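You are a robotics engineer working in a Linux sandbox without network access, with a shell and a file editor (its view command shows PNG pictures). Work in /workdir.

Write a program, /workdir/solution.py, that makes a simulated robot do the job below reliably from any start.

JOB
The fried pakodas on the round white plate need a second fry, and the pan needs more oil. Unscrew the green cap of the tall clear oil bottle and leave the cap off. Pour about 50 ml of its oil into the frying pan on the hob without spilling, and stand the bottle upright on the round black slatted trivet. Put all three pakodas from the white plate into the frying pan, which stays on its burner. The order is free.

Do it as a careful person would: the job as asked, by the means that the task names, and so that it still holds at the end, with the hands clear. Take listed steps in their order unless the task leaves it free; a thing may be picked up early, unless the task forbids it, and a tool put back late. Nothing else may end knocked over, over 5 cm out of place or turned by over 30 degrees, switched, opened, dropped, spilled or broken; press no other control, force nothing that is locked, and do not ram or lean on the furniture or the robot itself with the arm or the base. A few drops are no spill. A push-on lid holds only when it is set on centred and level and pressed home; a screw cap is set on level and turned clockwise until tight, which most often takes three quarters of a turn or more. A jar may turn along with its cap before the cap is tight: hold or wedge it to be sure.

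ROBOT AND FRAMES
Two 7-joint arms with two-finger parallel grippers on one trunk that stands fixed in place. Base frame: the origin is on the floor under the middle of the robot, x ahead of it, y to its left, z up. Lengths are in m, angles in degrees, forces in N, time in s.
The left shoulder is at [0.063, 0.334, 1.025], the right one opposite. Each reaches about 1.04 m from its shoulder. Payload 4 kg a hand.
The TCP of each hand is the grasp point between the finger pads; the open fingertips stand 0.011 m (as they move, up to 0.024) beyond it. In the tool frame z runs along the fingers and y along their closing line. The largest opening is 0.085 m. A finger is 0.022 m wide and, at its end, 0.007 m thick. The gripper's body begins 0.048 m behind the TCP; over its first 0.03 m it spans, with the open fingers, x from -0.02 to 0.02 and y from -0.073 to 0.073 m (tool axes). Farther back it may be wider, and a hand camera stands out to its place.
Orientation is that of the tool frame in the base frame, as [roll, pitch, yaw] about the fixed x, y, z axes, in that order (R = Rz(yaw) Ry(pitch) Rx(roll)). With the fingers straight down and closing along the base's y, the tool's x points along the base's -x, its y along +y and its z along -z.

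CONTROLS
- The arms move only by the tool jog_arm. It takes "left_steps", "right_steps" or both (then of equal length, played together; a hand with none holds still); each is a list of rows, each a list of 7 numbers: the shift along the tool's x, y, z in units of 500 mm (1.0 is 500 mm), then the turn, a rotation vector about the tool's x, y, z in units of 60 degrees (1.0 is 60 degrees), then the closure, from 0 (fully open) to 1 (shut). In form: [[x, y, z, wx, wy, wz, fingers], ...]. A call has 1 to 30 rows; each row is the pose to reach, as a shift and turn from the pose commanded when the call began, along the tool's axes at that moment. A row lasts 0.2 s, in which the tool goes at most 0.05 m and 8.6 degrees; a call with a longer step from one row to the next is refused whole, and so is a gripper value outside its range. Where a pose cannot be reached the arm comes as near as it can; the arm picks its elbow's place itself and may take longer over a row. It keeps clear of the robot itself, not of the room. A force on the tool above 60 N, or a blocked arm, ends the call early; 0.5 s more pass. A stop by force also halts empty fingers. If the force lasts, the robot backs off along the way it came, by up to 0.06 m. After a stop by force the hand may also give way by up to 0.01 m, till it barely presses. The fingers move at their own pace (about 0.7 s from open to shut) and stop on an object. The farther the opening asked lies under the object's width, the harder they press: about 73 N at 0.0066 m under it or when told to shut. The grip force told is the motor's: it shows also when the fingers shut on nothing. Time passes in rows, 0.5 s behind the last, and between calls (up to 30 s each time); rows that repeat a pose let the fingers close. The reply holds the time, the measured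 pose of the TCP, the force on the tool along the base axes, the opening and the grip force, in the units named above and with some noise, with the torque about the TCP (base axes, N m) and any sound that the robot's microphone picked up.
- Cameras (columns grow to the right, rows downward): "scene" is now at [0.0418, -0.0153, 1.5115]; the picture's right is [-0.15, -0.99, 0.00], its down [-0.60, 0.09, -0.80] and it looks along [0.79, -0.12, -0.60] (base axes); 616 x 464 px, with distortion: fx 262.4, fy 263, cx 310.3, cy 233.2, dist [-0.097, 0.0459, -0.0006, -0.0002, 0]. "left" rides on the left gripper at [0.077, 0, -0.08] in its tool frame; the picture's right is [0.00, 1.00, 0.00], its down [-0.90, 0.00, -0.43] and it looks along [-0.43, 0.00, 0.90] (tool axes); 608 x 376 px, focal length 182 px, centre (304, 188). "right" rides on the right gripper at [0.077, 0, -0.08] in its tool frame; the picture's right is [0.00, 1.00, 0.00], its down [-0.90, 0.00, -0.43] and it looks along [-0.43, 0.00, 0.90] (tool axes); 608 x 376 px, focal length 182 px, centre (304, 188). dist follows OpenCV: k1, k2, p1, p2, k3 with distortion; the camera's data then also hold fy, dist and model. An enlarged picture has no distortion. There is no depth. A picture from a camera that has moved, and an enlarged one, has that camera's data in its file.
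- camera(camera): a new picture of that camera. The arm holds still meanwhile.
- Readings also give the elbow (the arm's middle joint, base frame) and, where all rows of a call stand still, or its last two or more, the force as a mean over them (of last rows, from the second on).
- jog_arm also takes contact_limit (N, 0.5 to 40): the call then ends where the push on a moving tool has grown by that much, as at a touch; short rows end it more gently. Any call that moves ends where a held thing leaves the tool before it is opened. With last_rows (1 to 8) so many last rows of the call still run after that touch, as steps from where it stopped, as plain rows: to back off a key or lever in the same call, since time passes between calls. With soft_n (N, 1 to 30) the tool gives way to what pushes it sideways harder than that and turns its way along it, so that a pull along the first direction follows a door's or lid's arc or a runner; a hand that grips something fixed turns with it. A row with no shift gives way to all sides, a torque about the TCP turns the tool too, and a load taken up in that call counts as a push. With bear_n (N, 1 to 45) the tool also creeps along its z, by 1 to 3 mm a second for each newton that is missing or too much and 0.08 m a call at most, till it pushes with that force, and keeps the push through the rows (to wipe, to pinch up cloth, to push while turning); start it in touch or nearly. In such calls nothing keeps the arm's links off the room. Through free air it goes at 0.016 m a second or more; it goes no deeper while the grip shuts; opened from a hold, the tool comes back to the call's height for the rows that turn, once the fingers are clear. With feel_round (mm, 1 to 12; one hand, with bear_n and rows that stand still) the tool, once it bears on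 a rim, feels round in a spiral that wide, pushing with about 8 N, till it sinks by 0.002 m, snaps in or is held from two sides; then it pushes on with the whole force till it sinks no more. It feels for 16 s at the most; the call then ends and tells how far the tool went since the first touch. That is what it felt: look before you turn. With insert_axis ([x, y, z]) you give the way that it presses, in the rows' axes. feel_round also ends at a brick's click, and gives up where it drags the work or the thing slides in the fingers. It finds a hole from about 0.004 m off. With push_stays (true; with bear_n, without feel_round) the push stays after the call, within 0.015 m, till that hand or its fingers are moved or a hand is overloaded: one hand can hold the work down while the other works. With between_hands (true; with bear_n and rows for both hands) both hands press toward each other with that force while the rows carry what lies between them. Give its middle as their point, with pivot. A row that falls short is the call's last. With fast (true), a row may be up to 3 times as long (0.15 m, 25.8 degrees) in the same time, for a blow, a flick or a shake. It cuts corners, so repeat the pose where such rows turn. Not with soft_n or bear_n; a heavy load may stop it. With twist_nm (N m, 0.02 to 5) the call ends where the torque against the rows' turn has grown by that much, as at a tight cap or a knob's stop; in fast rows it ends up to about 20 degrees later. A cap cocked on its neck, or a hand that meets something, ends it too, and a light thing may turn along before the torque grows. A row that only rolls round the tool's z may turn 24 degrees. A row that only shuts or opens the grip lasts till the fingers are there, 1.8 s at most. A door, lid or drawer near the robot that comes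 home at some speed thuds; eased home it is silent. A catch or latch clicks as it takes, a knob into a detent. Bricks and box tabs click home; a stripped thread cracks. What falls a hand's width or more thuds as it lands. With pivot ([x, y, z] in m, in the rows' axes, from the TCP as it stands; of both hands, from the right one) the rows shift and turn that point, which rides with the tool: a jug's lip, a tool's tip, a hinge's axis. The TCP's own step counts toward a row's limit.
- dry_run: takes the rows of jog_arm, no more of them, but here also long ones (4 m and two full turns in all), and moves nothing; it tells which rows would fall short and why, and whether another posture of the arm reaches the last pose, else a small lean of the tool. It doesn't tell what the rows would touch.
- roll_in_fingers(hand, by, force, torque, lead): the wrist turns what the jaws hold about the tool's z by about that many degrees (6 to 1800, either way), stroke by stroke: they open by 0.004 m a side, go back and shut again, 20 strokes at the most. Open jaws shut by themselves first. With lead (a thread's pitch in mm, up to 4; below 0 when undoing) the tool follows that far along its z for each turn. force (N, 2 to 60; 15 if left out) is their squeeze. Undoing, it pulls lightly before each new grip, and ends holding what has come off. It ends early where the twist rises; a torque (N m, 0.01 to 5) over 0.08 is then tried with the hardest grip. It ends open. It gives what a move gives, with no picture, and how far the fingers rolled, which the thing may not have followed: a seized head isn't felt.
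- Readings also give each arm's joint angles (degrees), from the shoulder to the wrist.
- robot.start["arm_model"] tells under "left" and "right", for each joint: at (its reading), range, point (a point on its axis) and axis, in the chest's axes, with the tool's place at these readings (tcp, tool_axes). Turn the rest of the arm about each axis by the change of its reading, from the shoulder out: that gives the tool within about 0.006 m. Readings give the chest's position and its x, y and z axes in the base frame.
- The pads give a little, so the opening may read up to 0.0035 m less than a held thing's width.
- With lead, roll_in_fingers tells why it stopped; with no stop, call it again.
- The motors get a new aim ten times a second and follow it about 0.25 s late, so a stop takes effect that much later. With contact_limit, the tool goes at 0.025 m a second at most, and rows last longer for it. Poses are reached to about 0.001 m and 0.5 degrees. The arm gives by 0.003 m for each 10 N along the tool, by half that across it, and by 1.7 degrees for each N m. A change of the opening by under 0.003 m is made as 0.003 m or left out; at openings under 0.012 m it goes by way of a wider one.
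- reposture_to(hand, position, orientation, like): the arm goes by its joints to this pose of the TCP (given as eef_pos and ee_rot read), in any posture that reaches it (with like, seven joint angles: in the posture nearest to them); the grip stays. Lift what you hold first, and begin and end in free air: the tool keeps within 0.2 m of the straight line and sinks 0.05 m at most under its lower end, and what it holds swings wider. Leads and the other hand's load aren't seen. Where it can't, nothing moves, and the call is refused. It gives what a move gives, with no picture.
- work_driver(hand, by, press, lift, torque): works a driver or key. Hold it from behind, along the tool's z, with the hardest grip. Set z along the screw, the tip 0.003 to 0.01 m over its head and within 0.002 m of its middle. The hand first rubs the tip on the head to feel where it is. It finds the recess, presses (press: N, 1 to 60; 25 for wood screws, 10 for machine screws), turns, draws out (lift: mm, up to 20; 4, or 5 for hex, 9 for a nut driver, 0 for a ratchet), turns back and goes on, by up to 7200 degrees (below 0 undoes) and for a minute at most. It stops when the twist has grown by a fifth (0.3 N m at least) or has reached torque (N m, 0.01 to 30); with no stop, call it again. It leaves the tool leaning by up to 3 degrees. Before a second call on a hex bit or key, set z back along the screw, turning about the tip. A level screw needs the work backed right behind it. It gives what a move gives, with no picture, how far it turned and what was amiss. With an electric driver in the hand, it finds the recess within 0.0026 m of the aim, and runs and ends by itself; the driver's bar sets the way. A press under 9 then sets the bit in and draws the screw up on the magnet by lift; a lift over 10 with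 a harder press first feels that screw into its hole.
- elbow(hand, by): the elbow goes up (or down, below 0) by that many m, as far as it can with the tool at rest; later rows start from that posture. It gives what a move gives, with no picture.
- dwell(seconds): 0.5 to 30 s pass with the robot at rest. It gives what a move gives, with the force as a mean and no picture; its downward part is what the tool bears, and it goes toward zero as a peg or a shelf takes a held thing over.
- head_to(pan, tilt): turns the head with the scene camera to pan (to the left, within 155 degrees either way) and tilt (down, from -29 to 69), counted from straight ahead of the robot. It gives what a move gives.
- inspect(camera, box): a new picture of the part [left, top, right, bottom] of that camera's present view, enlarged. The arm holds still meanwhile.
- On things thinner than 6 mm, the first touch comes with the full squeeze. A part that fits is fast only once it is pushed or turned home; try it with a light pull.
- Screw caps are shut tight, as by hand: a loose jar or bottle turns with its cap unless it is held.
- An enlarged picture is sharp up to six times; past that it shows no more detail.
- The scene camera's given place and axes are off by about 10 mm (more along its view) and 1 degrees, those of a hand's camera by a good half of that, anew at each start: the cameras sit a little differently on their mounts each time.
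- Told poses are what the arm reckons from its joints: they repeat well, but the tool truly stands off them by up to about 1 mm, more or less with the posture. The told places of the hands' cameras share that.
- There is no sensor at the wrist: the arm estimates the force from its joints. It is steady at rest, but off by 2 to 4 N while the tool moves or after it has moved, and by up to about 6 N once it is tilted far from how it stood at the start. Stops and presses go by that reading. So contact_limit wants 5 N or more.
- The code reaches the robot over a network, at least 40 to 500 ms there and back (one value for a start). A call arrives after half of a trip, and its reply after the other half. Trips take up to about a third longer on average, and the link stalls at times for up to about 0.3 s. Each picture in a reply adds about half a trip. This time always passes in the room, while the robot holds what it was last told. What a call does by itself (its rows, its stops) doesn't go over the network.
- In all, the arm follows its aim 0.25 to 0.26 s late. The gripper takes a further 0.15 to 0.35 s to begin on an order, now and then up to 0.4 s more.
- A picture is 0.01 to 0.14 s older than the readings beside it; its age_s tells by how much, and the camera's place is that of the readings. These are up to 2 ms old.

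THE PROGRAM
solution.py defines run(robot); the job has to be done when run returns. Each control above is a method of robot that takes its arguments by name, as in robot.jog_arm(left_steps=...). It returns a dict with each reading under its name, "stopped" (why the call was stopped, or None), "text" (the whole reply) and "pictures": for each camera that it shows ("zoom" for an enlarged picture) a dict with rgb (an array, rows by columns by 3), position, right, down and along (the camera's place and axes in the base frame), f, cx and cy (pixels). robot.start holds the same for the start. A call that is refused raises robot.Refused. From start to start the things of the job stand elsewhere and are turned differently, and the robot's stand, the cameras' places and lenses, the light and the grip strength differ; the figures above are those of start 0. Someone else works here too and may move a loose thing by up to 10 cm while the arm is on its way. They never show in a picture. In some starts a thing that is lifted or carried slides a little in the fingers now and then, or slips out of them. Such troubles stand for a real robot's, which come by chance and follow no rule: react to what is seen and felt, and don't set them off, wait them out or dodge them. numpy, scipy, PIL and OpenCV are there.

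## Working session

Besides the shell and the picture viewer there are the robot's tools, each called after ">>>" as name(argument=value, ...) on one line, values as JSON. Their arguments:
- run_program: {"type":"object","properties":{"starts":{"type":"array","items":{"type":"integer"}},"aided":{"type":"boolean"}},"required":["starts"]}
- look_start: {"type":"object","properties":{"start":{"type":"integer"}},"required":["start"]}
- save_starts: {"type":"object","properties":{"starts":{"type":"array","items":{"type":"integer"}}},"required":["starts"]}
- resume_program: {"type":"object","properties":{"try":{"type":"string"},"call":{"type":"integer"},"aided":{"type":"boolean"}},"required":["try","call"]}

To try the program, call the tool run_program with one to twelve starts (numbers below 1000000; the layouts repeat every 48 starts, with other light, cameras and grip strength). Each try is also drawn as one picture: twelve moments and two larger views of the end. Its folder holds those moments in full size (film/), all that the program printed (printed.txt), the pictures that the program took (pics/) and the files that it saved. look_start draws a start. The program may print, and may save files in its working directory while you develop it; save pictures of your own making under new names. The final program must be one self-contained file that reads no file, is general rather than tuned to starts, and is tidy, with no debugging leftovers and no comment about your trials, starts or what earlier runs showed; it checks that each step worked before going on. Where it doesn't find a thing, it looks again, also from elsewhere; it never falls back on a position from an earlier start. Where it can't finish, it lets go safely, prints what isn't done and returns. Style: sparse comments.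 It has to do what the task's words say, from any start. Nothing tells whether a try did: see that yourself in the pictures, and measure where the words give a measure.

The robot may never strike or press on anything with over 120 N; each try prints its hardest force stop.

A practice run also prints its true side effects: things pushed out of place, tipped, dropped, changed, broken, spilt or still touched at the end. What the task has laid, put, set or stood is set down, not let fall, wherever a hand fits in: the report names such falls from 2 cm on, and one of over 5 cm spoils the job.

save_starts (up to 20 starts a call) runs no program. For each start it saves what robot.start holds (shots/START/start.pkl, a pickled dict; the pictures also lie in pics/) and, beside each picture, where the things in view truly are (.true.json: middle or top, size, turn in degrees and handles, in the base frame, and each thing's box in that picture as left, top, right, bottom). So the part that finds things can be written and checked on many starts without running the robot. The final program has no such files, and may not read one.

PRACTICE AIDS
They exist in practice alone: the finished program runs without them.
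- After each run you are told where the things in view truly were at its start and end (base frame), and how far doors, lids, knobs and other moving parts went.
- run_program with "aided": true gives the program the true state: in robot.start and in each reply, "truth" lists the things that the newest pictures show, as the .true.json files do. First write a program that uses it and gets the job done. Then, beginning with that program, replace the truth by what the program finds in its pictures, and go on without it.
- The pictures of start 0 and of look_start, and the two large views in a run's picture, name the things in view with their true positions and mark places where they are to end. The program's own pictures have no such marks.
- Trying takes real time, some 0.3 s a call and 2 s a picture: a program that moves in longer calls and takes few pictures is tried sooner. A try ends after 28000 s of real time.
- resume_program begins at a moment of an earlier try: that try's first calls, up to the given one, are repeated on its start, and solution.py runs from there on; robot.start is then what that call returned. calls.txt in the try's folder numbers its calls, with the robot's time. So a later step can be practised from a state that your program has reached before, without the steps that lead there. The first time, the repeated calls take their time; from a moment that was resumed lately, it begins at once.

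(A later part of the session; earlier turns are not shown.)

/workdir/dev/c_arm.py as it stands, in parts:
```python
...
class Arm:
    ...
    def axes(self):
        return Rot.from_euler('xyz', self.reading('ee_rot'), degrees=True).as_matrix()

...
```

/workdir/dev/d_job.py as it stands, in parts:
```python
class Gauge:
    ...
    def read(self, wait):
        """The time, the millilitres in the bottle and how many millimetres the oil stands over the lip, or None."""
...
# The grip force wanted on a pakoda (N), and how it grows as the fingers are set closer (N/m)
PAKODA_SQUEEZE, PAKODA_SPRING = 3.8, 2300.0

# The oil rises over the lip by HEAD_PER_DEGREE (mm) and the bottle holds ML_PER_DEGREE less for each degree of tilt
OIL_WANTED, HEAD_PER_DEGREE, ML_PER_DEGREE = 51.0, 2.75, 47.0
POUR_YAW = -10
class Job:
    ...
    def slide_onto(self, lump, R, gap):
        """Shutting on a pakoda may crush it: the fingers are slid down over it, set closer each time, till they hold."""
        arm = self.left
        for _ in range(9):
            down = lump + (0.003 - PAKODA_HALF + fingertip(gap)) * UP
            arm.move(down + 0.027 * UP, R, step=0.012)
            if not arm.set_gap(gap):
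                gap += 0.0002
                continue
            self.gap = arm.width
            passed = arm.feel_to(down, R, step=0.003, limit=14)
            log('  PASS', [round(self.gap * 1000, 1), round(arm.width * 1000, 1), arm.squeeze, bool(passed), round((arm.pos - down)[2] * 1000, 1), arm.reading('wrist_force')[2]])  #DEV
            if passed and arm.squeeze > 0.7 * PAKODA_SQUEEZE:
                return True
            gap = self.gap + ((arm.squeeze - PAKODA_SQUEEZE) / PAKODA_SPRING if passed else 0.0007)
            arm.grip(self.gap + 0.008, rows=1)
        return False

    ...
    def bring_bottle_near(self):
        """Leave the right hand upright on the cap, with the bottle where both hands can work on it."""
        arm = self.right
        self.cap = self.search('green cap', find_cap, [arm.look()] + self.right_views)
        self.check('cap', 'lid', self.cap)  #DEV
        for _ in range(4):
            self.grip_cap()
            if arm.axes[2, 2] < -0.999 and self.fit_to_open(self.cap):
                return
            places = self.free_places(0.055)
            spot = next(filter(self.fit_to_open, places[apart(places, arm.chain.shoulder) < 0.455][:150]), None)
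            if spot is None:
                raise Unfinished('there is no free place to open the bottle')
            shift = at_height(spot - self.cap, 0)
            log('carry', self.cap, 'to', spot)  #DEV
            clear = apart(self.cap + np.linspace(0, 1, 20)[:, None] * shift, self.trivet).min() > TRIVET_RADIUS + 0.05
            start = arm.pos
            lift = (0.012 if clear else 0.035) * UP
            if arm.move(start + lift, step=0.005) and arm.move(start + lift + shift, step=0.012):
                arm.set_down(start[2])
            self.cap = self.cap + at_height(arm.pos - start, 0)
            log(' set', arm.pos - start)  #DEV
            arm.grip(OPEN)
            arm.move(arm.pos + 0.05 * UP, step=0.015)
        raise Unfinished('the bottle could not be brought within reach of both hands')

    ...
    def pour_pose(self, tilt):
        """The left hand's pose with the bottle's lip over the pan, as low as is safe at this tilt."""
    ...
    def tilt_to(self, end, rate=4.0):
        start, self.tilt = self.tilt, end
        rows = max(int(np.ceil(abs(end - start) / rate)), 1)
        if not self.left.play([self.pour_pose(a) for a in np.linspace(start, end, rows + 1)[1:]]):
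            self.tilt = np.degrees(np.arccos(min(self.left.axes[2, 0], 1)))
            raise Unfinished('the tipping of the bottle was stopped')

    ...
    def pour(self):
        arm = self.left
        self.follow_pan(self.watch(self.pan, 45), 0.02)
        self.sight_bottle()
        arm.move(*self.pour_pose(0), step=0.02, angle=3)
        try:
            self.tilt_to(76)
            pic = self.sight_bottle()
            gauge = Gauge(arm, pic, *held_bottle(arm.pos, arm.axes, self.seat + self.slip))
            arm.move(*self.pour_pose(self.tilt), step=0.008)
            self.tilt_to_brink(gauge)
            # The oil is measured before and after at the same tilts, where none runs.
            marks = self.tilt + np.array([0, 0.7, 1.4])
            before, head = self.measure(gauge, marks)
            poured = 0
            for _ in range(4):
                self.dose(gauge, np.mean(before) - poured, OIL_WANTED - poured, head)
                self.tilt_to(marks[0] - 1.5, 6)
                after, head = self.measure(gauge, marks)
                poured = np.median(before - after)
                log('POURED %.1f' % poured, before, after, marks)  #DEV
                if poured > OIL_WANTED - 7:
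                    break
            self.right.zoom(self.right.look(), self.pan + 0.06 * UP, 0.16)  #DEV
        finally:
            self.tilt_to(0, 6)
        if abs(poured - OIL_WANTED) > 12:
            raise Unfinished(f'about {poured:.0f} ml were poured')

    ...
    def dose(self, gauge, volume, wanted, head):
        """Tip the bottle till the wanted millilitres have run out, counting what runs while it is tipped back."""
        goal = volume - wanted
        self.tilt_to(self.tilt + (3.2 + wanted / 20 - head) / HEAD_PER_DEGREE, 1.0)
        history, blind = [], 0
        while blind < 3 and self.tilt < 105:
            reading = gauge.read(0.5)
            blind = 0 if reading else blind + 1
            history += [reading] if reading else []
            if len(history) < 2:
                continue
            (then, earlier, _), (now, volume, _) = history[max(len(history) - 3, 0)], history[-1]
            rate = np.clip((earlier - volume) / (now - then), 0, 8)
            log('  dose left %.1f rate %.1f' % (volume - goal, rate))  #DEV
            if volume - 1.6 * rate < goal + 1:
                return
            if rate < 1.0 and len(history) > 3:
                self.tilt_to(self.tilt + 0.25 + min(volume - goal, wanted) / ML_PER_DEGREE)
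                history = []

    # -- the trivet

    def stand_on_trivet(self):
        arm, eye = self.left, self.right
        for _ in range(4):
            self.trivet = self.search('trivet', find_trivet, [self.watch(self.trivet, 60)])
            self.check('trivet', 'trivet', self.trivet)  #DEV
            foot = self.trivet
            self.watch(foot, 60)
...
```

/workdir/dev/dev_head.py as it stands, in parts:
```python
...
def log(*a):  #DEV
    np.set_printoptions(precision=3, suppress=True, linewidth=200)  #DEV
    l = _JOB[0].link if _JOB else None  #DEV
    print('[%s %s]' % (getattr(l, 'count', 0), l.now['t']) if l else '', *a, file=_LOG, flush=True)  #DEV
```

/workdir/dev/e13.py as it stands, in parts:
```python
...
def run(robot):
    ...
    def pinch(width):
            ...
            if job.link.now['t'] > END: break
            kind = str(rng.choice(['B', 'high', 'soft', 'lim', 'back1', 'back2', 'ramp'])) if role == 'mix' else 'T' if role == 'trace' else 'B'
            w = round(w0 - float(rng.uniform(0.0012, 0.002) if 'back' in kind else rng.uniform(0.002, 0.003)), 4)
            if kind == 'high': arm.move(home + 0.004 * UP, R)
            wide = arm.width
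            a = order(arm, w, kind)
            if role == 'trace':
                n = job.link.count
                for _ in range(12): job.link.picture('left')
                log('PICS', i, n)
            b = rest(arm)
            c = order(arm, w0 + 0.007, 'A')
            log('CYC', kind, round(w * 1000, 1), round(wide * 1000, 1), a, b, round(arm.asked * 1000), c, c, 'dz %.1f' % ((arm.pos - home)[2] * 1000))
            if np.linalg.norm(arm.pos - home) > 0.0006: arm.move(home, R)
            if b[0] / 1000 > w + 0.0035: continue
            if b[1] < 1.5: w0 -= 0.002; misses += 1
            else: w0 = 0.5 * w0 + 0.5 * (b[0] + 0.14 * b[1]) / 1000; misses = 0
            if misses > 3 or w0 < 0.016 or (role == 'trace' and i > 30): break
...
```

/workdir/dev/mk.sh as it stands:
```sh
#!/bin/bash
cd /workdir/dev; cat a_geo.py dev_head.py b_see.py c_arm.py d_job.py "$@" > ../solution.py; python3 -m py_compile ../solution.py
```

```bash
cd /workdir/dev; python3 - <<'E'
s=open('d_job.py').read()
s=s.replace("OIL_WANTED, HEAD_PER_DEGREE, ML_PER_DEGREE = 51.0, 2.75, 47.0","OIL_WANTED, HEAD_PER_DEGREE = 52.0, 2.75")
s=s.replace("# The oil rises over the lip by HEAD_PER_DEGREE (mm) and the bottle holds ML_PER_DEGREE less for each degree of tilt","# The oil to pour as the gauge reads it (ml), and how far it rises over the lip for each degree of tilt (mm)")
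s=s.replace("marks = self.tilt + np.array([0, 0.7, 1.4])","marks = self.tilt + np.linspace(0, 1.4, 5)")
s=s.replace('''            for _ in range(4):
                self.dose(gauge, np.mean(before) - poured, OIL_WANTED - poured, head)''','''            for short in (2, 0, 0, 0):
                self.dose(gauge, np.mean(before) - poured, OIL_WANTED - short - poured, head)''')
s=s.replace("poured = np.median(before - after)","poured = np.sort(before - after)[1:-1].mean()")
s=s.replace("if poured > OIL_WANTED - 7:","if poured > OIL_WANTED - 5.5:")
a=s.index("        self.tilt_to(self.tilt + (3.2 + wanted / 20 - head)")
b=s.index("    # -- the trivet")
s=s[:a]+'''        self.tilt_to(self.tilt + (2.8 + wanted / 20 - head) / HEAD_PER_DEGREE, 1.0)
        history, blind = [], 0
        while blind < 3 and self.tilt < 105:
            reading = gauge.read(0.5)
            blind = 0 if reading else blind + 1
            history += [reading] if reading else []
            if len(history) < 2:
                continue
            (then, earlier, _), (now, volume, _) = history[-5:][0], history[-1]
            rate, left = np.clip((earlier - volume) / (now - then), 0, 8), volume - goal
            log('  dose left %.1f rate %.1f' % (left, rate))  #DEV
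            if left < 1.6 * rate + 1:
                return
            if len(history) > 5 and rate < min(0.9, left / 20):
                lag = Rot.from_matrix(self.left.axes.T @ self.pour_pose(self.tilt)[1]).as_rotvec(degrees=True)[2]
                self.tilt_to(self.tilt - lag + 0.2 + min(left, wanted) / 120)
                history = []

'''+s[b:]
s=s.replace("PAKODA_SQUEEZE, PAKODA_SPRING = 3.8, 2300.0","PAKODA_SQUEEZE, PAKODA_SPRING = 3.5, 2300.0")
s=s.replace("arm.squeeze > 0.7 * PAKODA_SQUEEZE","arm.squeeze > 0.66 * PAKODA_SQUEEZE")
s=s.replace('''        for _ in range(9):
            down = lump''','''        for _ in range(12):
            down = lump''')
open('d_job.py','w').write(s)
E
./mk.sh; python3 mock.py $(seq 0 11) | cut -c1-90; cat b_see.py | sed -n 1,200p
```

```text
0 t 551 after pour 109 calls 314 pics 113 V0 303 poured 57.8 inpan 3 off 0.001  
1 t 513 after pour 94 calls 299 pics 106 V0 471 poured 46.0 inpan 3 off 0.001  
2 t 625 after pour 203 calls 469 pics 179 V0 317 poured 59.8 inpan 3 off 0.000  
3 t 488 after pour 116 calls 360 pics 132 V0 405 poured 55.8 inpan 3 off 0.001  
4 t 606 after pour 124 calls 304 pics 105 V0 315 poured 63.4 inpan 3 off 0.001  
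5 t 688 after pour 193 calls 399 pics 149 V0 351 poured 52.9 inpan 3 off 0.001  
6 t 543 after pour 80 calls 306 pics 107 V0 367 poured 48.0 inpan 3 off 0.000  
7 t 589 after pour 150 calls 338 pics 119 V0 341 poured 48.0 inpan 3 off 0.001  
8 t 529 after pour 132 calls 337 pics 119 V0 442 poured 47.7 inpan 3 off 0.001  
9 t 630 after pour 166 calls 340 pics 123 V0 440 poured 49.0 inpan 3 off 0.001  
10 t 630 after pour 150 calls 326 pics 116 V0 327 poured 55.6 inpan 3 off 0.001  
11 t 474 after pour 97 calls 325 pics 116 V0 305 poured 48.4 inpan 3 off 0.001  
Not done: pouring 50 ml of oil (about 65 ml were poured)
# ---------------------------------------------------------------- pictures

def project(pic, points):
    d = np.asarray(points, float) - pic['position']
    z = np.maximum(d @ pic['along'], 1e-3)
    x, y = d @ pic['right'] / z, d @ pic['down'] / z
    if pic.get('dist') is not None:
        k1, k2, p1, p2, k3 = pic['dist']
        r = x * x + y * y
        s = 1 + r * (k1 + r * (k2 + r * k3))
        x, y = x * s + 2 * p1 * x * y + p2 * (r + 2 * x * x), y * s + p1 * (r + 2 * y * y) + 2 * p2 * x * y
    return np.stack([pic['cx'] + pic['f'] * x, pic['cy'] + pic.get('fy', pic['f']) * y], -1)


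def rays(pic, pixels):
    xy = (np.asarray(pixels, float) - [pic['cx'], pic['cy']]) / [pic['f'], pic.get('fy', pic['f'])]
    if pic.get('dist') is not None:
        xy = cv2.undistortPoints(xy.reshape(-1, 1, 2), np.eye(3), np.array(pic['dist'], float)).reshape(xy.shape)
    return unit(xy[..., :1] * pic['right'] + xy[..., 1:] * pic['down'] + pic['along'])


def on_level(pic, pixels, z):
    d = rays(pic, pixels)
    return pic['position'] + d * (z - pic['position'][2]) / d[..., 2:]


def sample(pic, points):
    """The colours at a grid of points in the room, and which of the points lie in the picture."""
    uv = (project(pic, points) - 0.5).astype(np.float32)
    h, w = pic['rgb'].shape[:2]
    seen = (unit(points - pic['position']) @ pic['along'] > 0.35) & (uv >= 0).all(-1) & (uv <= [w - 1, h - 1]).all(-1)
    uv[~seen] = 0
    rgb = cv2.remap(pic['rgb'].astype(np.float32), uv[..., 0], uv[..., 1], cv2.INTER_LINEAR)
    return rgb * seen[..., None], seen


def clear_of_hand(pic, points):
    """False where a hand camera's own open fingers can hide these points."""
    d = points - pic['position']
    z = np.maximum(d @ pic['along'], 1e-3)
    return d @ pic['down'] / z < np.where(np.abs(d @ pic['right'] / z) < 0.2, 0.5, 0.08)


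class Plan:
    """A picture redrawn as seen from straight above, true to scale at height z."""

    def __init__(self, pic, z, area, cell=0.002):
        x, y = np.meshgrid(np.arange(area[0], area[1], cell), np.arange(area[2], area[3], cell), indexing='ij')
        self.points = np.stack([x, y, np.full_like(x, z)], -1)
        self.cell = cell
        self.rgb, self.seen = sample(pic, self.points)
        self.grey = self.rgb.mean(-1)

    def offsets(self, radius):
        n = int(radius / self.cell) + 1
        g = np.arange(-n, n + 1) * self.cell
        return np.meshgrid(g, g, indexing='ij')

    def ring(self, inner, outer):
        r = np.hypot(*self.offsets(outer))
        return np.clip((outer - r) / self.cell + 0.5, 0, 1) * np.clip((r - inner) / self.cell + 0.5, 0, 1)

    def mean_over(self, image, inner, outer):
        k = self.ring(inner, outer)
        return correlate(image, k / k.sum())

    def peak(self, score, least):
        i, j = np.unravel_index(np.argmax(score), score.shape)
        if not score[i, j] >= least:
            return None
        near = np.s_[max(i - 2, 0):i + 3, max(j - 2, 0):j + 3]
        weight = np.clip(score[near] - 0.85 * score[i, j], 0, None)[..., None]
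        return (self.points[near] * weight).sum((0, 1)) / weight.sum()


def correlate(image, kernel):
    return cv2.filter2D(image.astype(np.float32), -1, kernel.astype(np.float32), borderType=cv2.BORDER_CONSTANT)


def morph(mask, operation, size):
    return cv2.morphologyEx(mask.astype(np.uint8), operation, cv2.getStructuringElement(cv2.MORPH_ELLIPSE, (size, size)))


def blobs(mask):
    """The convex outline and the pixel count of each patch that is wholly in the picture."""
    count, labels, stats, _ = cv2.connectedComponentsWithStats(mask.astype(np.uint8))
    h, w = mask.shape
    for k in range(1, count):
        x, y, dx, dy, filled = stats[k]
        if filled >= 6 and x > 0 and y > 0 and x + dx < w and y + dy < h:
            rows, cols = np.nonzero(labels[y:y + dy, x:x + dx] == k)
            corners = [np.c_[cols + x + i, rows + y + j] for i in (0.15, 0.85) for j in (0.15, 0.85)]
            yield cv2.convexHull(np.vstack(corners).astype(np.float32))[:, 0], filled


def middle(outline):
    m = cv2.moments(cv2.convexHull(outline.astype(np.float32)))
    return np.array([m['m10'], m['m01']]) / m['m00'], m['m00']


def yellowness(rgb):
    return (np.minimum(rgb[..., 0], rgb[..., 1]) - rgb[..., 2]) / (rgb.max(-1) + 30)


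def greenness(rgb):
    r, g, b = np.moveaxis(rgb, -1, 0)
    return (g - np.maximum(r, 0.2 * r + 0.8 * b)) / (g + 20)


# ---------------------------------------------------------------- hand camera mounts

def camera_axes(pic):
    return np.column_stack([pic['right'], pic['down'], pic['along']])


def remounted(pic, error):
    """The picture with its camera shifted (m) and turned (rad) by error, in the camera's own axes."""
    u, _, v = np.linalg.svd(camera_axes(pic))
    right, down, along = (u @ v @ Rot.from_rotvec(error[3:]).as_matrix()).T
    return dict(pic, position=pic['position'] + u @ v @ error[:3], right=right, down=down, along=along)


def shared_points(a, b):
    """The pixels of the same spots on the worktop in two pictures of a hand camera."""
    plans = [Plan(p, COUNTER + 0.01, around((a['position'] + b['position']) / 2, 0.5)) for p in (a, b)]
    mask = np.logical_and.reduce([plan.seen & clear_of_hand(p, plan.points) for plan, p in zip(plans, (a, b))])
    images = []
    for plan in plans:
        g = cv2.GaussianBlur(np.log(plan.grey + 20), (0, 0), 1)
        images.append(np.clip(128 + 120 * (g - cv2.GaussianBlur(g, (0, 0), 10)), 0, 255).astype(np.uint8))
    first = cv2.goodFeaturesToTrack(images[0], 150, 0.01, 8, mask=morph(mask, cv2.MORPH_ERODE, 17), blockSize=7)
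    if first is None:
        return np.zeros((0, 2)), np.zeros((0, 2))
    second, ok, _ = cv2.calcOpticalFlowPyrLK(*images, first, None, winSize=(15, 15), maxLevel=3)
    back, ok_back, _ = cv2.calcOpticalFlowPyrLK(*images[::-1], second, None, winSize=(15, 15), maxLevel=3)
    good = (ok & ok_back).ravel().astype(bool) & (np.linalg.norm(back - first, axis=-1).ravel() < 0.3)
    origin, cell = plans[0].points[0, 0], plans[0].cell
    return [project(p, origin + np.c_[q[good, 0, ::-1], np.zeros(good.sum())] * cell) for p, q in ((a, first), (b, second))]


def mount_error(pics):
    """How a hand camera truly sits: such that its rays to the same spots meet."""
    pairs = [(i, j, *shared_points(pics[i], pics[j])) for i in range(len(pics)) for j in range(i)]
    likely = np.r_[[0.004] * 3, [0.007] * 3]

    def misses(x):
        fixed = [remounted(p, x * likely) for p in pics]
        out = [0.3 * x]
        for i, j, u, v in pairs:
            across = np.cross(fixed[j]['position'] - fixed[i]['position'], rays(fixed[i], u))
            out.append(np.sum(unit(across) * rays(fixed[j], v), -1) / 0.002)
        return np.concatenate(out)

    x = np.zeros(6)
    for loss in ('soft_l1', 'cauchy'):
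        x = least_squares(misses, x, loss=loss, bounds=(-4, 4)).x
    return x * likely


# ---------------------------------------------------------------- finding things

def find_trivet(pic, area=WORKTOP, least=0.55):
    plan = Plan(pic, TRIVET_TOP, area)
    g = np.log(plan.grey + 15)
    g = np.clip(g - cv2.GaussianBlur(g, (0, 0), 8), -0.5, 0.5)
    radius = TRIVET_RADIUS - 0.002
    disc = plan.ring(-1, radius)
    x, y = plan.offsets(radius)
    best = np.zeros_like(g)
    for a in np.radians(np.arange(0, 180, 4)):
        k = np.where(np.hypot(x, y) > radius - 0.007, 1, np.cos(2 * np.pi * (x * np.cos(a) + y * np.sin(a)) / SLAT_PITCH))
        k = disc * (k - (k * disc).sum() / disc.sum())
        best = np.maximum(best, correlate(g, k / np.sqrt((k * k).sum() * disc.sum())))
    return plan.peak(best / np.sqrt(np.maximum(plan.mean_over(g * g, -1, radius), 1e-3)), least)


def find_pan(pic, area=HOB):
    plan = Plan(pic, PAN_RIM, area)
    g = np.log(plan.grey + 15)
    ridge = np.clip((g - cv2.morphologyEx(g, cv2.MORPH_OPEN, np.ones((9, 9), np.uint8))) / 0.4, 0, 1)
    rim = plan.mean_over(ridge, PAN_RADIUS - 0.002, PAN_RADIUS + 0.002) - plan.mean_over(ridge, 0.07, PAN_RADIUS - 0.01)
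    return plan.peak(rim, 0.4)


def find_plate(pic, area=WORKTOP):
    plan = Plan(pic, PLATE_RIM, area)
    white = np.clip((plan.rgb.min(-1) - 90) / 60, 0, 1)
    inside = plan.mean_over(white, PLATE_RADIUS - 0.015, PLATE_RADIUS)
    return plan.peak(inside - plan.mean_over(white, PLATE_RADIUS, PLATE_RADIUS + 0.015), 0.6)


def find_green(pic, top, bottom, area):
    """Where a green cylinder as wide as the cap stands that reaches from bottom to top: its top's middle."""
    circle = np.array([heading(a) for a in range(0, 360, 10)]) * CAP_RADIUS
    half = (top - bottom) / 2
    shape = np.vstack([circle, circle * 0.96 - 2 * half * UP])
    green = greenness(cv2.GaussianBlur(pic['rgb'].astype(np.float32), (0, 0), 0.8)) > 0.1
    best, found = 0.5, None
    for outline, _ in blobs(morph(green, cv2.MORPH_CLOSE, 5)):
        centre, size = middle(outline)
```

>>> run_program(starts=[960,962,964,968,969,970,971,972,973,974,976,977])

```text
start 960: the program ran to its end; ended at 508 s after 349 calls; force stops 0; side effects: none; picture: runs/035_start960/film.png
truly, at the start (base frame, m): sunflower oil bottle middle [0.514, -0.407, 1.006], turned 91.0 degrees; frying pan middle [0.804, -0.076, 0.948], turned -114.0 degrees; trivet top [0.517, 0.053, 0.888], turned -98.0 degrees; pakoda middle [0.485, 0.32, 0.889], turned -90.0 degrees; pakoda middle [0.485, 0.24, 0.888], turned -90.0 degrees; pakoda middle [0.55, 0.28, 0.889], turned -90.0 degrees; lid middle [0.514, -0.407, 1.137], turned 91.0 degrees; trivet middle [0.517, 0.053, 0.879], turned -98.0 degrees; side plate middle [0.51, 0.28, 0.88], turned -90.0 degrees
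truly, at the end (base frame, m): sunflower oil bottle middle [0.516, 0.054, 1.024], turned 115.0 degrees; frying pan middle [0.804, -0.076, 0.948], turned -114.0 degrees; trivet top [0.517, 0.053, 0.888], turned -98.0 degrees; pakoda middle [0.811, 0.016, 0.933], turned -17.0 degrees; pakoda middle [0.871, 0.019, 0.932], turned -15.0 degrees; side plate middle [0.51, 0.28, 0.88], turned -90.0 degrees; trivet middle [0.517, 0.053, 0.879], turned -98.0 degrees; lid middle [0.513, -0.407, 0.879], turned -88.0 degrees; large burner cap middle [0.826, 0.013, 0.905], turned -90.0 degrees; middle knob middle [0.688, -0.456, 0.904], turned to 0.0 degrees (shut 0.0, open 160.0); back left knob middle [0.688, -0.378, 0.904], turned to 0.0 degrees (shut 0.0, open 160.0); large burner crown middle [0.826, 0.013, 0.895], turned -90.0 degrees; batter bowl middle [0.78, 0.455, 0.911], turned -90.0 degrees; back right knob middle [0.688, -0.534, 0.904], turned to 0.0 degrees (shut 0.0, open 160.0); front left knob middle [0.688, -0.3, 0.904], turned to 160.0 degrees (shut 0.0, open 160.0)
truly, parts that move: middle knob turns from 0 (shut) to 160 (open) degrees: 0 at the start, 0 to 0 on the way, 0 at the end; back left knob turns from 0 (shut) to 160 (open) degrees: 0 at the start, 0 to 0 on the way, 0 at the end; back right knob turns from 0 (shut) to 160 (open) degrees: 0 at the start, 0 to 0 on the way, 0 at the end; front left knob turns from 0 (shut) to 160 (open) degrees: 160 at the start, 160 to 160 on the way, 160 at the end; front right knob turns from 0 (shut) to 160 (open) degrees: 0 at the start, 0 to 0 on the way, 0 at the end; top drawer slides from 0 (shut) to 475 (open) mm: 0 at the start, 0 to 0 on the way, 0 at the end; left hob cupboard door turns from 0 (shut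) to 108 (open) degrees: 0 at the start, 0 to 0 on the way, 0 at the end

start 962: the program ran to its end; ended at 653 s after 420 calls; force stops 0; side effects: none; picture: runs/035_start962/film.png
truly, at the start (base frame, m): sunflower oil bottle middle [0.536, -0.222, 1.006], turned -56.0 degrees; frying pan middle [0.804, -0.076, 0.948], turned -114.0 degrees; trivet top [0.518, 0.021, 0.888], turned 90.0 degrees; pakoda middle [0.485, 0.32, 0.889], turned -90.0 degrees; pakoda middle [0.485, 0.24, 0.888], turned -90.0 degrees; pakoda middle [0.55, 0.28, 0.889], turned -90.0 degrees; lid middle [0.536, -0.222, 1.137], turned -56.0 degrees; trivet middle [0.518, 0.021, 0.879], turned 90.0 degrees; side plate middle [0.51, 0.28, 0.88], turned -90.0 degrees
truly, at the end (base frame, m): sunflower oil bottle middle [0.517, 0.022, 1.024], turned -70.0 degrees; frying pan middle [0.804, -0.076, 0.948], turned -114.0 degrees; trivet top [0.518, 0.021, 0.888], turned 90.0 degrees; pakoda middle [0.809, 0.016, 0.933], turned -15.0 degrees; pakoda middle [0.841, -0.035, 0.932], turned -14.0 degrees; pakoda middle [0.874, 0.016, 0.932], turned -55.0 degrees; side plate middle [0.51, 0.28, 0.88], turned -90.0 degrees; trivet middle [0.518, 0.021, 0.879], turned 90.0 degrees; large burner cap middle [0.826, 0.013, 0.905], turned -90.0 degrees; lid middle [0.501, -0.221, 0.879], turned 124.0 degrees; large burner crown middle [0.826, 0.013, 0.895], turned -90.0 degrees; middle knob middle [0.688, -0.456, 0.904], turned to 0.0 degrees (shut 0.0, open 160.0); back left knob middle [0.688, -0.378, 0.904], turned to 0.0 degrees (shut 0.0, open 160.0); back right knob middle [0.688, -0.534, 0.904], turned to 0.0 degrees (shut 0.0, open 160.0); front left knob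 middle [0.688, -0.3, 0.904], turned to 160.0 degrees (shut 0.0, open 160.0); batter bowl middle [0.78, 0.455, 0.911], turned -90.0 degrees
truly, parts that move: middle knob turns from 0 (shut) to 160 (open) degrees: 0 at the start, 0 to 0 on the way, 0 at the end; back left knob turns from 0 (shut) to 160 (open) degrees: 0 at the start, 0 to 0 on the way, 0 at the end; back right knob turns from 0 (shut) to 160 (open) degrees: 0 at the start, 0 to 0 on the way, 0 at the end; front left knob turns from 0 (shut) to 160 (open) degrees: 160 at the start, 160 to 160 on the way, 160 at the end; front right knob turns from 0 (shut) to 160 (open) degrees: 0 at the start, 0 to 0 on the way, 0 at the end; top drawer slides from 0 (shut) to 475 (open) mm: 0 at the start, 0 to 0 on the way, 0 at the end; left hob cupboard door turns from 0 (shut) to 108 (open) degrees: 0 at the start, 0 to 0 on the way, 0 at the end

start 964: the program ran to its end; ended at 541 s after 370 calls; force stops 0; side effects: none; picture: runs/035_start964/film.png
truly, at the start (base frame, m): sunflower oil bottle middle [0.491, -0.426, 1.006], turned -175.0 degrees; frying pan middle [0.854, -0.126, 0.948], turned -114.0 degrees; trivet top [0.536, -0.006, 0.888], turned 69.0 degrees; pakoda middle [0.535, 0.27, 0.889], turned -90.0 degrees; pakoda middle [0.535, 0.19, 0.888], turned -90.0 degrees; pakoda middle [0.6, 0.23, 0.889], turned -90.0 degrees; lid middle [0.491, -0.426, 1.137], turned -175.0 degrees; trivet middle [0.536, -0.006, 0.879], turned 69.0 degrees; side plate middle [0.56, 0.23, 0.88], turned -90.0 degrees
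truly, at the end (base frame, m): sunflower oil bottle middle [0.534, -0.002, 1.024], turned -160.0 degrees; frying pan middle [0.854, -0.126, 0.948], turned -114.0 degrees; trivet top [0.536, -0.006, 0.888], turned 69.0 degrees; pakoda middle [0.862, -0.035, 0.933], turned -17.0 degrees; pakoda middle [0.922, -0.033, 0.932], turned -4.0 degrees; side plate middle [0.56, 0.23, 0.88], turned -90.0 degrees; trivet middle [0.536, -0.006, 0.879], turned 69.0 degrees; lid middle [0.488, -0.426, 0.879], turned 10.0 degrees; large burner cap middle [0.876, -0.037, 0.905], turned -90.0 degrees
truly, parts that move: front left knob turns from 0 (shut) to 160 (open) degrees: 160 at the start, 160 to 160 on the way, 160 at the end; back left knob turns from 0 (shut) to 160 (open) degrees: 0 at the start, 0 to 0 on the way, 0 at the end; middle knob turns from 0 (shut) to 160 (open) degrees: 0 at the start, 0 to 0 on the way, 0 at the end; back right knob turns from 0 (shut) to 160 (open) degrees: 0 at the start, 0 to 0 on the way, 0 at the end; top drawer slides from 0 (shut) to 475 (open) mm: 0 at the start, 0 to 0 on the way, 0 at the end; left hob cupboard door turns from 0 (shut) to 108 (open) degrees: 0 at the start, 0 to 0 on the way, 0 at the end; front right knob turns from 0 (shut) to 160 (open) degrees: 0 at the start, 0 to 0 on the way, 0 at the end

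start 968: the program ran to its end; ended at 590 s after 411 calls; force stops 0; side effects: none; picture: runs/035_start968/film.png
truly, at the start (base frame, m): sunflower oil bottle middle [0.408, -0.21, 1.006], turned 180.0 degrees; frying pan middle [0.804, -0.076, 0.948], turned -114.0 degrees; trivet top [0.529, 0.012, 0.888], turned 148.0 degrees; pakoda middle [0.485, 0.32, 0.889], turned -90.0 degrees; pakoda middle [0.485, 0.24, 0.888], turned -90.0 degrees; pakoda middle [0.55, 0.28, 0.889], turned -90.0 degrees; lid middle [0.408, -0.21, 1.137], turned 180.0 degrees; trivet middle [0.529, 0.012, 0.879], turned 148.0 degrees; side plate middle [0.51, 0.28, 0.88], turned -90.0 degrees
truly, at the end (base frame, m): sunflower oil bottle middle [0.528, 0.011, 1.024], turned -160.0 degrees; frying pan middle [0.804, -0.076, 0.948], turned -114.0 degrees; trivet top [0.529, 0.012, 0.888], turned 148.0 degrees; pakoda middle [0.807, 0.017, 0.933], turned -17.0 degrees; pakoda middle [0.868, 0.021, 0.932], turned -14.0 degrees; side plate middle [0.51, 0.28, 0.88], turned -90.0 degrees; trivet middle [0.529, 0.012, 0.879], turned 148.0 degrees; large burner cap middle [0.826, 0.013, 0.905], turned -90.0 degrees; lid middle [0.406, -0.212, 0.879], turned 0.0 degrees; large burner crown middle [0.826, 0.013, 0.895], turned -90.0 degrees; middle knob middle [0.688, -0.456, 0.904], turned to 0.0 degrees (shut 0.0, open 160.0); back left knob middle [0.688, -0.378, 0.904], turned to 0.0 degrees (shut 0.0, open 160.0); back right knob middle [0.688, -0.534, 0.904], turned to 0.0 degrees (shut 0.0, open 160.0); front left knob middle [0.688, -0.3, 0.904], turned to 160.0 degrees (shut 0.0, open 160.0); batter bowl middle [0.78, 0.455, 0.911], turned -90.0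 degrees
truly, parts that move: middle knob turns from 0 (shut) to 160 (open) degrees: 0 at the start, 0 to 0 on the way, 0 at the end; back left knob turns from 0 (shut) to 160 (open) degrees: 0 at the start, 0 to 0 on the way, 0 at the end; back right knob turns from 0 (shut) to 160 (open) degrees: 0 at the start, 0 to 0 on the way, 0 at the end; front left knob turns from 0 (shut) to 160 (open) degrees: 160 at the start, 160 to 160 on the way, 160 at the end; front right knob turns from 0 (shut) to 160 (open) degrees: 0 at the start, 0 to 0 on the way, 0 at the end; top drawer slides from 0 (shut) to 475 (open) mm: 0 at the start, 0 to 0 on the way, 0 at the end; left hob cupboard door turns from 0 (shut) to 108 (open) degrees: 0 at the start, 0 to 0 on the way, 0 at the end

start 969: the program ran to its end; ended at 578 s after 347 calls; force stops 0; side effects: none; picture: runs/035_start969/film.png
truly, at the start (base frame, m): sunflower oil bottle middle [0.524, -0.454, 1.006], turned 141.0 degrees; frying pan middle [0.754, -0.126, 0.948], turned -114.0 degrees; trivet top [0.378, -0.055, 0.888], turned -89.0 degrees; pakoda middle [0.435, 0.27, 0.889], turned -90.0 degrees; pakoda middle [0.435, 0.19, 0.888], turned -90.0 degrees; pakoda middle [0.5, 0.23, 0.889], turned -90.0 degrees; lid middle [0.524, -0.454, 1.137], turned 141.0 degrees; trivet middle [0.378, -0.055, 0.879], turned -89.0 degrees; side plate middle [0.46, 0.23, 0.88], turned -90.0 degrees
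truly, at the end (base frame, m): sunflower oil bottle middle [0.379, -0.056, 1.024], turned 86.0 degrees; frying pan middle [0.754, -0.126, 0.948], turned -114.0 degrees; pakoda middle [0.763, -0.032, 0.933], turned -22.0 degrees; pakoda middle [0.821, -0.031, 0.932], turned -18.0 degrees; pakoda middle [0.794, -0.086, 0.932], turned -31.0 degrees; trivet middle [0.378, -0.055, 0.879], turned -89.0 degrees; side plate middle [0.46, 0.23, 0.88], turned -90.0 degrees; lid middle [0.525, -0.455, 0.879], turned -40.0 degrees; back left knob middle [0.638, -0.428, 0.904], turned to 0.0 degrees (shut 0.0, open 160.0); front left knob middle [0.638, -0.35, 0.904], turned to 160.0 degrees (shut 0.0, open 160.0); middle knob middle [0.638, -0.506, 0.904], turned to 0.0 degrees (shut 0.0, open 160.0); back right knob middle [0.638, -0.584, 0.904], turned to 0.0 degrees (shut 0.0, open 160.0); large burner cap middle [0.776, -0.037, 0.905], turned -90.0 degrees; large burner crown middle [0.776, -0.037, 0.895], turned -90.0 degrees
truly, parts that move: back left knob turns from 0 (shut) to 160 (open) degrees: 0 at the start, 0 to 0 on the way, 0 at the end; front left knob turns from 0 (shut) to 160 (open) degrees: 160 at the start, 160 to 160 on the way, 160 at the end; middle knob turns from 0 (shut) to 160 (open) degrees: 0 at the start, 0 to 0 on the way, 0 at the end; back right knob turns from 0 (shut) to 160 (open) degrees: 0 at the start, 0 to 0 on the way, 0 at the end; top drawer slides from 0 (shut) to 475 (open) mm: 0 at the start, 0 to 0 on the way, 0 at the end; left hob cupboard door turns from 0 (shut) to 108 (open) degrees: 0 at the start, 0 to 0 on the way, 0 at the end; front right knob turns from 0 (shut) to 160 (open) degrees: 0 at the start, 0 to 0 on the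 way, 0 at the end

start 970: the program ran to its end; ended at 587 s after 395 calls; force stops 0; side effects: none; picture: runs/035_start970/film.png
truly, at the start (base frame, m): sunflower oil bottle middle [0.416, -0.265, 1.006], turned -13.0 degrees; frying pan middle [0.804, -0.076, 0.948], turned -114.0 degrees; trivet top [0.543, -0.018, 0.888], turned -27.0 degrees; pakoda middle [0.485, 0.32, 0.889], turned -90.0 degrees; pakoda middle [0.485, 0.24, 0.888], turned -90.0 degrees; pakoda middle [0.55, 0.28, 0.889], turned -90.0 degrees; lid middle [0.416, -0.265, 1.137], turned -13.0 degrees; side plate middle [0.51, 0.28, 0.88], turned -90.0 degrees; trivet middle [0.543, -0.018, 0.879], turned -27.0 degrees
truly, at the end (base frame, m): sunflower oil bottle middle [0.543, -0.018, 1.024], turned 16.0 degrees; frying pan middle [0.804, -0.076, 0.948], turned -114.0 degrees; pakoda middle [0.809, 0.016, 0.933], turned -18.0 degrees; pakoda middle [0.872, 0.021, 0.932], turned -11.0 degrees; pakoda middle [0.849, -0.036, 0.932], turned -26.0 degrees; trivet middle [0.543, -0.018, 0.879], turned -27.0 degrees; side plate middle [0.51, 0.28, 0.88], turned -90.0 degrees; large burner cap middle [0.826, 0.013, 0.905], turned -90.0 degrees; large burner crown middle [0.826, 0.013, 0.895], turned -90.0 degrees; lid middle [0.415, -0.266, 0.879], turned 166.0 degrees; middle knob middle [0.688, -0.456, 0.904], turned to 0.0 degrees (shut 0.0, open 160.0); back left knob middle [0.688, -0.378, 0.904], turned to 0.0 degrees (shut 0.0, open 160.0); back right knob middle [0.688, -0.534, 0.904], turned to 0.0 degrees (shut 0.0, open 160.0); front left knob middle [0.688, -0.3, 0.904], turned to 160.0 degrees (shut 0.0, open 160.0)
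truly, parts that move: middle knob turns from 0 (shut) to 160 (open) degrees: 0 at the start, 0 to 0 on the way, 0 at the end; back left knob turns from 0 (shut) to 160 (open) degrees: 0 at the start, 0 to 0 on the way, 0 at the end; back right knob turns from 0 (shut) to 160 (open) degrees: 0 at the start, 0 to 0 on the way, 0 at the end; front left knob turns from 0 (shut) to 160 (open) degrees: 160 at the start, 160 to 160 on the way, 160 at the end; front right knob turns from 0 (shut) to 160 (open) degrees: 0 at the start, 0 to 0 on the way, 0 at the end; top drawer slides from 0 (shut) to 475 (open) mm: 0 at the start, 0 to 0 on the way, 0 at the end; left hob cupboard door turns from 0 (shut) to 108 (open) degrees: 0 at the start, 0 to 0 on the way, 0 at the end

start 971: the program ran to its end; ended at 554 s after 335 calls; force stops 0; side effects: none; picture: runs/035_start971/film.png
truly, at the start (base frame, m): sunflower oil bottle middle [0.469, -0.253, 1.006], turned 169.0 degrees; frying pan middle [0.854, -0.176, 0.948], turned -114.0 degrees; trivet top [0.577, -0.092, 0.888], turned 4.0 degrees; pakoda middle [0.535, 0.22, 0.889], turned -90.0 degrees; pakoda middle [0.535, 0.14, 0.888], turned -90.0 degrees; pakoda middle [0.6, 0.18, 0.889], turned -90.0 degrees; lid middle [0.469, -0.253, 1.137], turned 169.0 degrees; side plate middle [0.56, 0.18, 0.88], turned -90.0 degrees
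truly, at the end (base frame, m): sunflower oil bottle middle [0.576, -0.093, 1.024], turned -160.0 degrees; frying pan middle [0.854, -0.176, 0.948], turned -114.0 degrees; pakoda middle [0.86, -0.083, 0.933], turned -19.0 degrees; pakoda middle [0.923, -0.082, 0.932], turned -10.0 degrees; side plate middle [0.56, 0.18, 0.88], turned -90.0 degrees; trivet middle [0.577, -0.092, 0.879], turned 4.0 degrees; lid middle [0.469, -0.253, 0.879], turned -14.0 degrees; large burner cap middle [0.876, -0.087, 0.905], turned -90.0 degrees; large burner crown middle [0.876, -0.087, 0.895], turned -90.0 degrees
truly, parts that move: front left knob turns from 0 (shut) to 160 (open) degrees: 160 at the start, 160 to 160 on the way, 160 at the end; back left knob turns from 0 (shut) to 160 (open) degrees: 0 at the start, 0 to 0 on the way, 0 at the end; middle knob turns from 0 (shut) to 160 (open) degrees: 0 at the start, 0 to 0 on the way, 0 at the end; top drawer slides from 0 (shut) to 475 (open) mm: 0 at the start, 0 to 0 on the way, 0 at the end; left hob cupboard door turns from 0 (shut) to 108 (open) degrees: 0 at the start, 0 to 0 on the way, 0 at the end

start 972: the program ran to its end; ended at 373 s after 236 calls; force stops 0; side effects: none; picture: runs/035_start972/film.png
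truly, at the start (base frame, m): sunflower oil bottle middle [0.581, -0.372, 1.006], turned 30.0 degrees; frying pan middle [0.854, -0.076, 0.948], turned -114.0 degrees; trivet top [0.515, 0.004, 0.888], turned 90.0 degrees; pakoda middle [0.535, 0.32, 0.889], turned -90.0 degrees; pakoda middle [0.535, 0.24, 0.888], turned -90.0 degrees; pakoda middle [0.6, 0.28, 0.889], turned -90.0 degrees; lid middle [0.581, -0.372, 1.137], turned 30.0 degrees; trivet middle [0.515, 0.004, 0.879], turned 90.0 degrees
truly, at the end (base frame, m): sunflower oil bottle middle [0.581, -0.372, 1.006], turned 30.0 degrees; frying pan middle [0.854, -0.076, 0.948], turned -114.0 degrees; trivet top [0.515, 0.004, 0.888], turned 90.0 degrees; pakoda middle [0.857, 0.015, 0.933], turned -14.0 degrees; pakoda middle [0.918, 0.022, 0.932], turned -11.0 degrees; pakoda middle [0.899, -0.034, 0.933], turned -21.0 degrees; lid middle [0.581, -0.372, 1.137], turned 30.0 degrees; back left knob middle [0.738, -0.378, 0.904], turned to 0.0 degrees (shut 0.0, open 160.0); front left knob middle [0.738, -0.3, 0.904], turned to 160.0 degrees (shut 0.0, open 160.0); side plate middle [0.559, 0.279, 0.88], turned -91.0 degrees; middle knob middle [0.738, -0.456, 0.904], turned to 0.0 degrees (shut 0.0, open 160.0); back right knob middle [0.738, -0.534, 0.904], turned to 0.0 degrees (shut 0.0, open 160.0); trivet middle [0.515, 0.004, 0.879], turned 90.0 degrees; front right knob middle [0.738, -0.612, 0.904], turned to 0.0 degrees (shut 0.0, open 160.0); small burner cap middle [0.883, -0.508, 0.906], turned -90.0 degrees; small burner crown middle [0.883, -0.508, 0.895], turned -90.0 degrees
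truly, parts that move: back left knob turns from 0 (shut) to 160 (open) degrees: 0 at the start, 0 to 0 on the way, 0 at the end; front left knob turns from 0 (shut) to 160 (open) degrees: 160 at the start, 160 to 160 on the way, 160 at the end; middle knob turns from 0 (shut) to 160 (open) degrees: 0 at the start, 0 to 0 on the way, 0 at the end; back right knob turns from 0 (shut) to 160 (open) degrees: 0 at the start, 0 to 0 on the way, 0 at the end; top drawer slides from 0 (shut) to 475 (open) mm: 0 at the start, 0 to 0 on the way, 0 at the end; left hob cupboard door turns from 0 (shut) to 108 (open) degrees: 0 at the start, 0 to 0 on the way, 0 at the end; front right knob turns from 0 (shut) to 160 (open) degrees: 0 at the start, 0 to 0 on the way, 0 at the end
Not done: opening the bottle, pouring and standing it on the trivet (the right hand got no hold of the cap)

start 973: the program ran to its end; ended at 279 s after 146 calls; force stops 0; side effects: none; picture: runs/035_start973/film.png
truly, at the start (base frame, m): sunflower oil bottle middle [0.548, -0.32, 1.006], turned -29.0 degrees; frying pan middle [0.804, -0.076, 0.948], turned -114.0 degrees; trivet top [0.44, 0.055, 0.888], turned -97.0 degrees; pakoda middle [0.485, 0.32, 0.889], turned -90.0 degrees; pakoda middle [0.485, 0.24, 0.888], turned -90.0 degrees; pakoda middle [0.55, 0.28, 0.889], turned -90.0 degrees; lid middle [0.548, -0.32, 1.137], turned -29.0 degrees; trivet middle [0.44, 0.055, 0.879], turned -97.0 degrees; side plate middle [0.51, 0.28, 0.88], turned -90.0 degrees
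truly, at the end (base frame, m): sunflower oil bottle middle [0.548, -0.32, 1.006], turned -29.0 degrees; frying pan middle [0.804, -0.076, 0.948], turned -114.0 degrees; trivet top [0.44, 0.055, 0.888], turned -97.0 degrees; pakoda middle [0.485, 0.32, 0.889], turned -90.0 degrees; pakoda middle [0.485, 0.24, 0.888], turned -90.0 degrees; pakoda middle [0.525, 0.297, 0.889], turned -89.0 degrees; lid middle [0.548, -0.32, 1.137], turned -29.0 degrees; side plate middle [0.51, 0.28, 0.88], turned -90.0 degrees; trivet middle [0.44, 0.055, 0.879], turned -97.0 degrees; front left knob middle [0.688, -0.3, 0.904], turned to 160.0 degrees (shut 0.0, open 160.0); back left knob middle [0.688, -0.378, 0.904], turned to 0.0 degrees (shut 0.0, open 160.0); middle knob middle [0.688, -0.456, 0.904], turned to 0.0 degrees (shut 0.0, open 160.0); back right knob middle [0.688, -0.534, 0.904], turned to 0.0 degrees (shut 0.0, open 160.0)
truly, parts that move: middle knob turns from 0 (shut) to 160 (open) degrees: 0 at the start, 0 to 0 on the way, 0 at the end; back left knob turns from 0 (shut) to 160 (open) degrees: 0 at the start, 0 to 0 on the way, 0 at the end; back right knob turns from 0 (shut) to 160 (open) degrees: 0 at the start, 0 to 0 on the way, 0 at the end; front left knob turns from 0 (shut) to 160 (open) degrees: 160 at the start, 160 to 160 on the way, 160 at the end; front right knob turns from 0 (shut) to 160 (open) degrees: 0 at the start, 0 to 0 on the way, 0 at the end; top drawer slides from 0 (shut) to 475 (open) mm: 0 at the start, 0 to 0 on the way, 0 at the end
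Not done: putting the three pakodas into the pan (0 of them are in the pan)
Not done: opening the bottle, pouring and standing it on the trivet (there is no free place to open the bottle)

start 974: the program ran to its end; ended at 592 s after 338 calls; force stops 0; side effects: none; picture: runs/035_start974/film.png
truly, at the start (base frame, m): sunflower oil bottle middle [0.48, -0.468, 1.006], turned 52.0 degrees; frying pan middle [0.804, -0.176, 0.948], turned -114.0 degrees; trivet top [0.493, -0.213, 0.888], turned 40.0 degrees; pakoda middle [0.485, 0.22, 0.889], turned -90.0 degrees; pakoda middle [0.485, 0.14, 0.888], turned -90.0 degrees; pakoda middle [0.55, 0.18, 0.889], turned -90.0 degrees; lid middle [0.48, -0.468, 1.137], turned 52.0 degrees; trivet middle [0.493, -0.213, 0.879], turned 40.0 degrees; side plate middle [0.51, 0.18, 0.88], turned -90.0 degrees
truly, at the end (base frame, m): sunflower oil bottle middle [0.494, -0.215, 1.024], turned 18.0 degrees; frying pan middle [0.804, -0.176, 0.948], turned -114.0 degrees; trivet top [0.493, -0.213, 0.888], turned 40.0 degrees; pakoda middle [0.805, -0.078, 0.933], turned -22.0 degrees; pakoda middle [0.869, -0.082, 0.932], turned -10.0 degrees; pakoda middle [0.844, -0.135, 0.932], turned -28.0 degrees; trivet middle [0.493, -0.213, 0.879], turned 40.0 degrees; side plate middle [0.51, 0.18, 0.88], turned -90.0 degrees; lid middle [0.48, -0.469, 0.879], turned -127.0 degrees; large burner cap middle [0.826, -0.087, 0.905], turned -90.0 degrees; large burner crown middle [0.826, -0.087, 0.895], turned -90.0 degrees; back left knob middle [0.688, -0.478, 0.904], turned to 0.0 degrees (shut 0.0, open 160.0); front left knob middle [0.688, -0.4, 0.904], turned to 160.0 degrees (shut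 0.0, open 160.0); middle knob middle [0.688, -0.556, 0.904], turned to 0.0 degrees (shut 0.0, open 160.0)
truly, parts that move: front left knob turns from 0 (shut) to 160 (open) degrees: 160 at the start, 160 to 160 on the way, 160 at the end; back left knob turns from 0 (shut) to 160 (open) degrees: 0 at the start, 0 to 0 on the way, 0 at the end; middle knob turns from 0 (shut) to 160 (open) degrees: 0 at the start, 0 to 0 on the way, 0 at the end; top drawer slides from 0 (shut) to 475 (open) mm: 0 at the start, 0 to 0 on the way, 0 at the end; left hob cupboard door turns from 0 (shut) to 108 (open) degrees: 0 at the start, 0 to 0 on the way, 0 at the end; back right knob turns from 0 (shut) to 160 (open) degrees: 0 at the start, 0 to 0 on the way, 0 at the end; front right knob turns from 0 (shut) to 160 (open) degrees: 0 at the start, 0 to 0 on the way, 0 at the end

start 976: the program ran to its end; ended at 574 s after 331 calls; force stops 0; side effects: none; picture: runs/035_start976/film.png
truly, at the start (base frame, m): sunflower oil bottle middle [0.468, -0.434, 1.006], turned -114.0 degrees; frying pan middle [0.804, -0.176, 0.948], turned -114.0 degrees; trivet top [0.521, -0.036, 0.888], turned -98.0 degrees; pakoda middle [0.485, 0.22, 0.889], turned -90.0 degrees; pakoda middle [0.485, 0.14, 0.888], turned -90.0 degrees; pakoda middle [0.55, 0.18, 0.889], turned -90.0 degrees; lid middle [0.468, -0.434, 1.137], turned -114.0 degrees; trivet middle [0.521, -0.036, 0.879], turned -98.0 degrees; side plate middle [0.51, 0.18, 0.88], turned -90.0 degrees
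truly, at the end (base frame, m): sunflower oil bottle middle [0.524, -0.034, 1.024], turned -70.0 degrees; frying pan middle [0.804, -0.176, 0.948], turned -114.0 degrees; pakoda middle [0.813, -0.083, 0.933], turned -21.0 degrees; pakoda middle [0.87, -0.084, 0.932], turned -17.0 degrees; pakoda middle [0.846, -0.137, 0.932], turned -29.0 degrees; side plate middle [0.51, 0.18, 0.88], turned -90.0 degrees; trivet middle [0.521, -0.036, 0.879], turned -98.0 degrees; lid middle [0.468, -0.434, 0.879], turned 65.0 degrees; batter bowl middle [0.78, 0.355, 0.911], turned -90.0 degrees; large burner cap middle [0.826, -0.087, 0.905], turned -90.0 degrees; front left knob middle [0.688, -0.4, 0.904], turned to 160.0 degrees (shut 0.0, open 160.0); large burner crown middle [0.826, -0.087, 0.895], turned -90.0 degrees; back left knob middle [0.688, -0.478, 0.904], turned to 0.0 degrees (shut 0.0, open 160.0); middle knob middle [0.688, -0.556, 0.904], turned to 0.0 degrees (shut 0.0, open 160.0)
truly, parts that move: front left knob turns from 0 (shut) to 160 (open) degrees: 160 at the start, 160 to 160 on the way, 160 at the end; back left knob turns from 0 (shut) to 160 (open) degrees: 0 at the start, 0 to 0 on the way, 0 at the end; middle knob turns from 0 (shut) to 160 (open) degrees: 0 at the start, 0 to 0 on the way, 0 at the end; top drawer slides from 0 (shut) to 475 (open) mm: 0 at the start, 0 to 0 on the way, 0 at the end; left hob cupboard door turns from 0 (shut) to 108 (open) degrees: 0 at the start, 0 to 0 on the way, 0 at the end; back right knob turns from 0 (shut) to 160 (open) degrees: 0 at the start, 0 to 0 on the way, 0 at the end; front right knob turns from 0 (shut) to 160 (open) degrees: 0 at the start, 0 to 0 on the way, 0 at the end

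start 977: the program ran to its end; ended at 592 s after 346 calls; force stops 0; side effects: none; picture: runs/035_start977/film.png
truly, at the start (base frame, m): sunflower oil bottle middle [0.511, -0.222, 1.006], turned 108.0 degrees; frying pan middle [0.804, -0.126, 0.948], turned -114.0 degrees; trivet top [0.481, -0.01, 0.888], turned -46.0 degrees; pakoda middle [0.485, 0.27, 0.889], turned -90.0 degrees; pakoda middle [0.485, 0.19, 0.888], turned -90.0 degrees; pakoda middle [0.55, 0.23, 0.889], turned -90.0 degrees; lid middle [0.511, -0.222, 1.137], turned 108.0 degrees; trivet middle [0.481, -0.01, 0.879], turned -46.0 degrees; side plate middle [0.51, 0.23, 0.88], turned -90.0 degrees
truly, at the end (base frame, m): sunflower oil bottle middle [0.481, -0.01, 1.024], turned 108.0 degrees; frying pan middle [0.804, -0.126, 0.948], turned -114.0 degrees; pakoda middle [0.814, -0.035, 0.933], turned -20.0 degrees; pakoda middle [0.872, -0.033, 0.932], turned -13.0 degrees; pakoda middle [0.849, -0.086, 0.932], turned -28.0 degrees; side plate middle [0.51, 0.23, 0.88], turned -90.0 degrees; trivet middle [0.481, -0.01, 0.879], turned -46.0 degrees; lid middle [0.511, -0.224, 0.879], turned -72.0 degrees; back left knob middle [0.688, -0.428, 0.904], turned to 0.0 degrees (shut 0.0, open 160.0); front left knob middle [0.688, -0.35, 0.904], turned to 160.0 degrees (shut 0.0, open 160.0); middle knob middle [0.688, -0.506, 0.904], turned to 0.0 degrees (shut 0.0, open 160.0)
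truly, parts that move: back left knob turns from 0 (shut) to 160 (open) degrees: 0 at the start, 0 to 0 on the way, 0 at the end; front left knob turns from 0 (shut) to 160 (open) degrees: 160 at the start, 160 to 160 on the way, 160 at the end; middle knob turns from 0 (shut) to 160 (open) degrees: 0 at the start, 0 to 0 on the way, 0 at the end; back right knob turns from 0 (shut) to 160 (open) degrees: 0 at the start, 0 to 0 on the way, 0 at the end; top drawer slides from 0 (shut) to 475 (open) mm: 0 at the start, 0 to 0 on the way, 0 at the end; left hob cupboard door turns from 0 (shut) to 108 (open) degrees: 0 at the start, 0 to 0 on the way, 0 at the end; front right knob turns from 0 (shut) to 160 (open) degrees: 0 at the start, 0 to 0 on the way, 0 at the end
```

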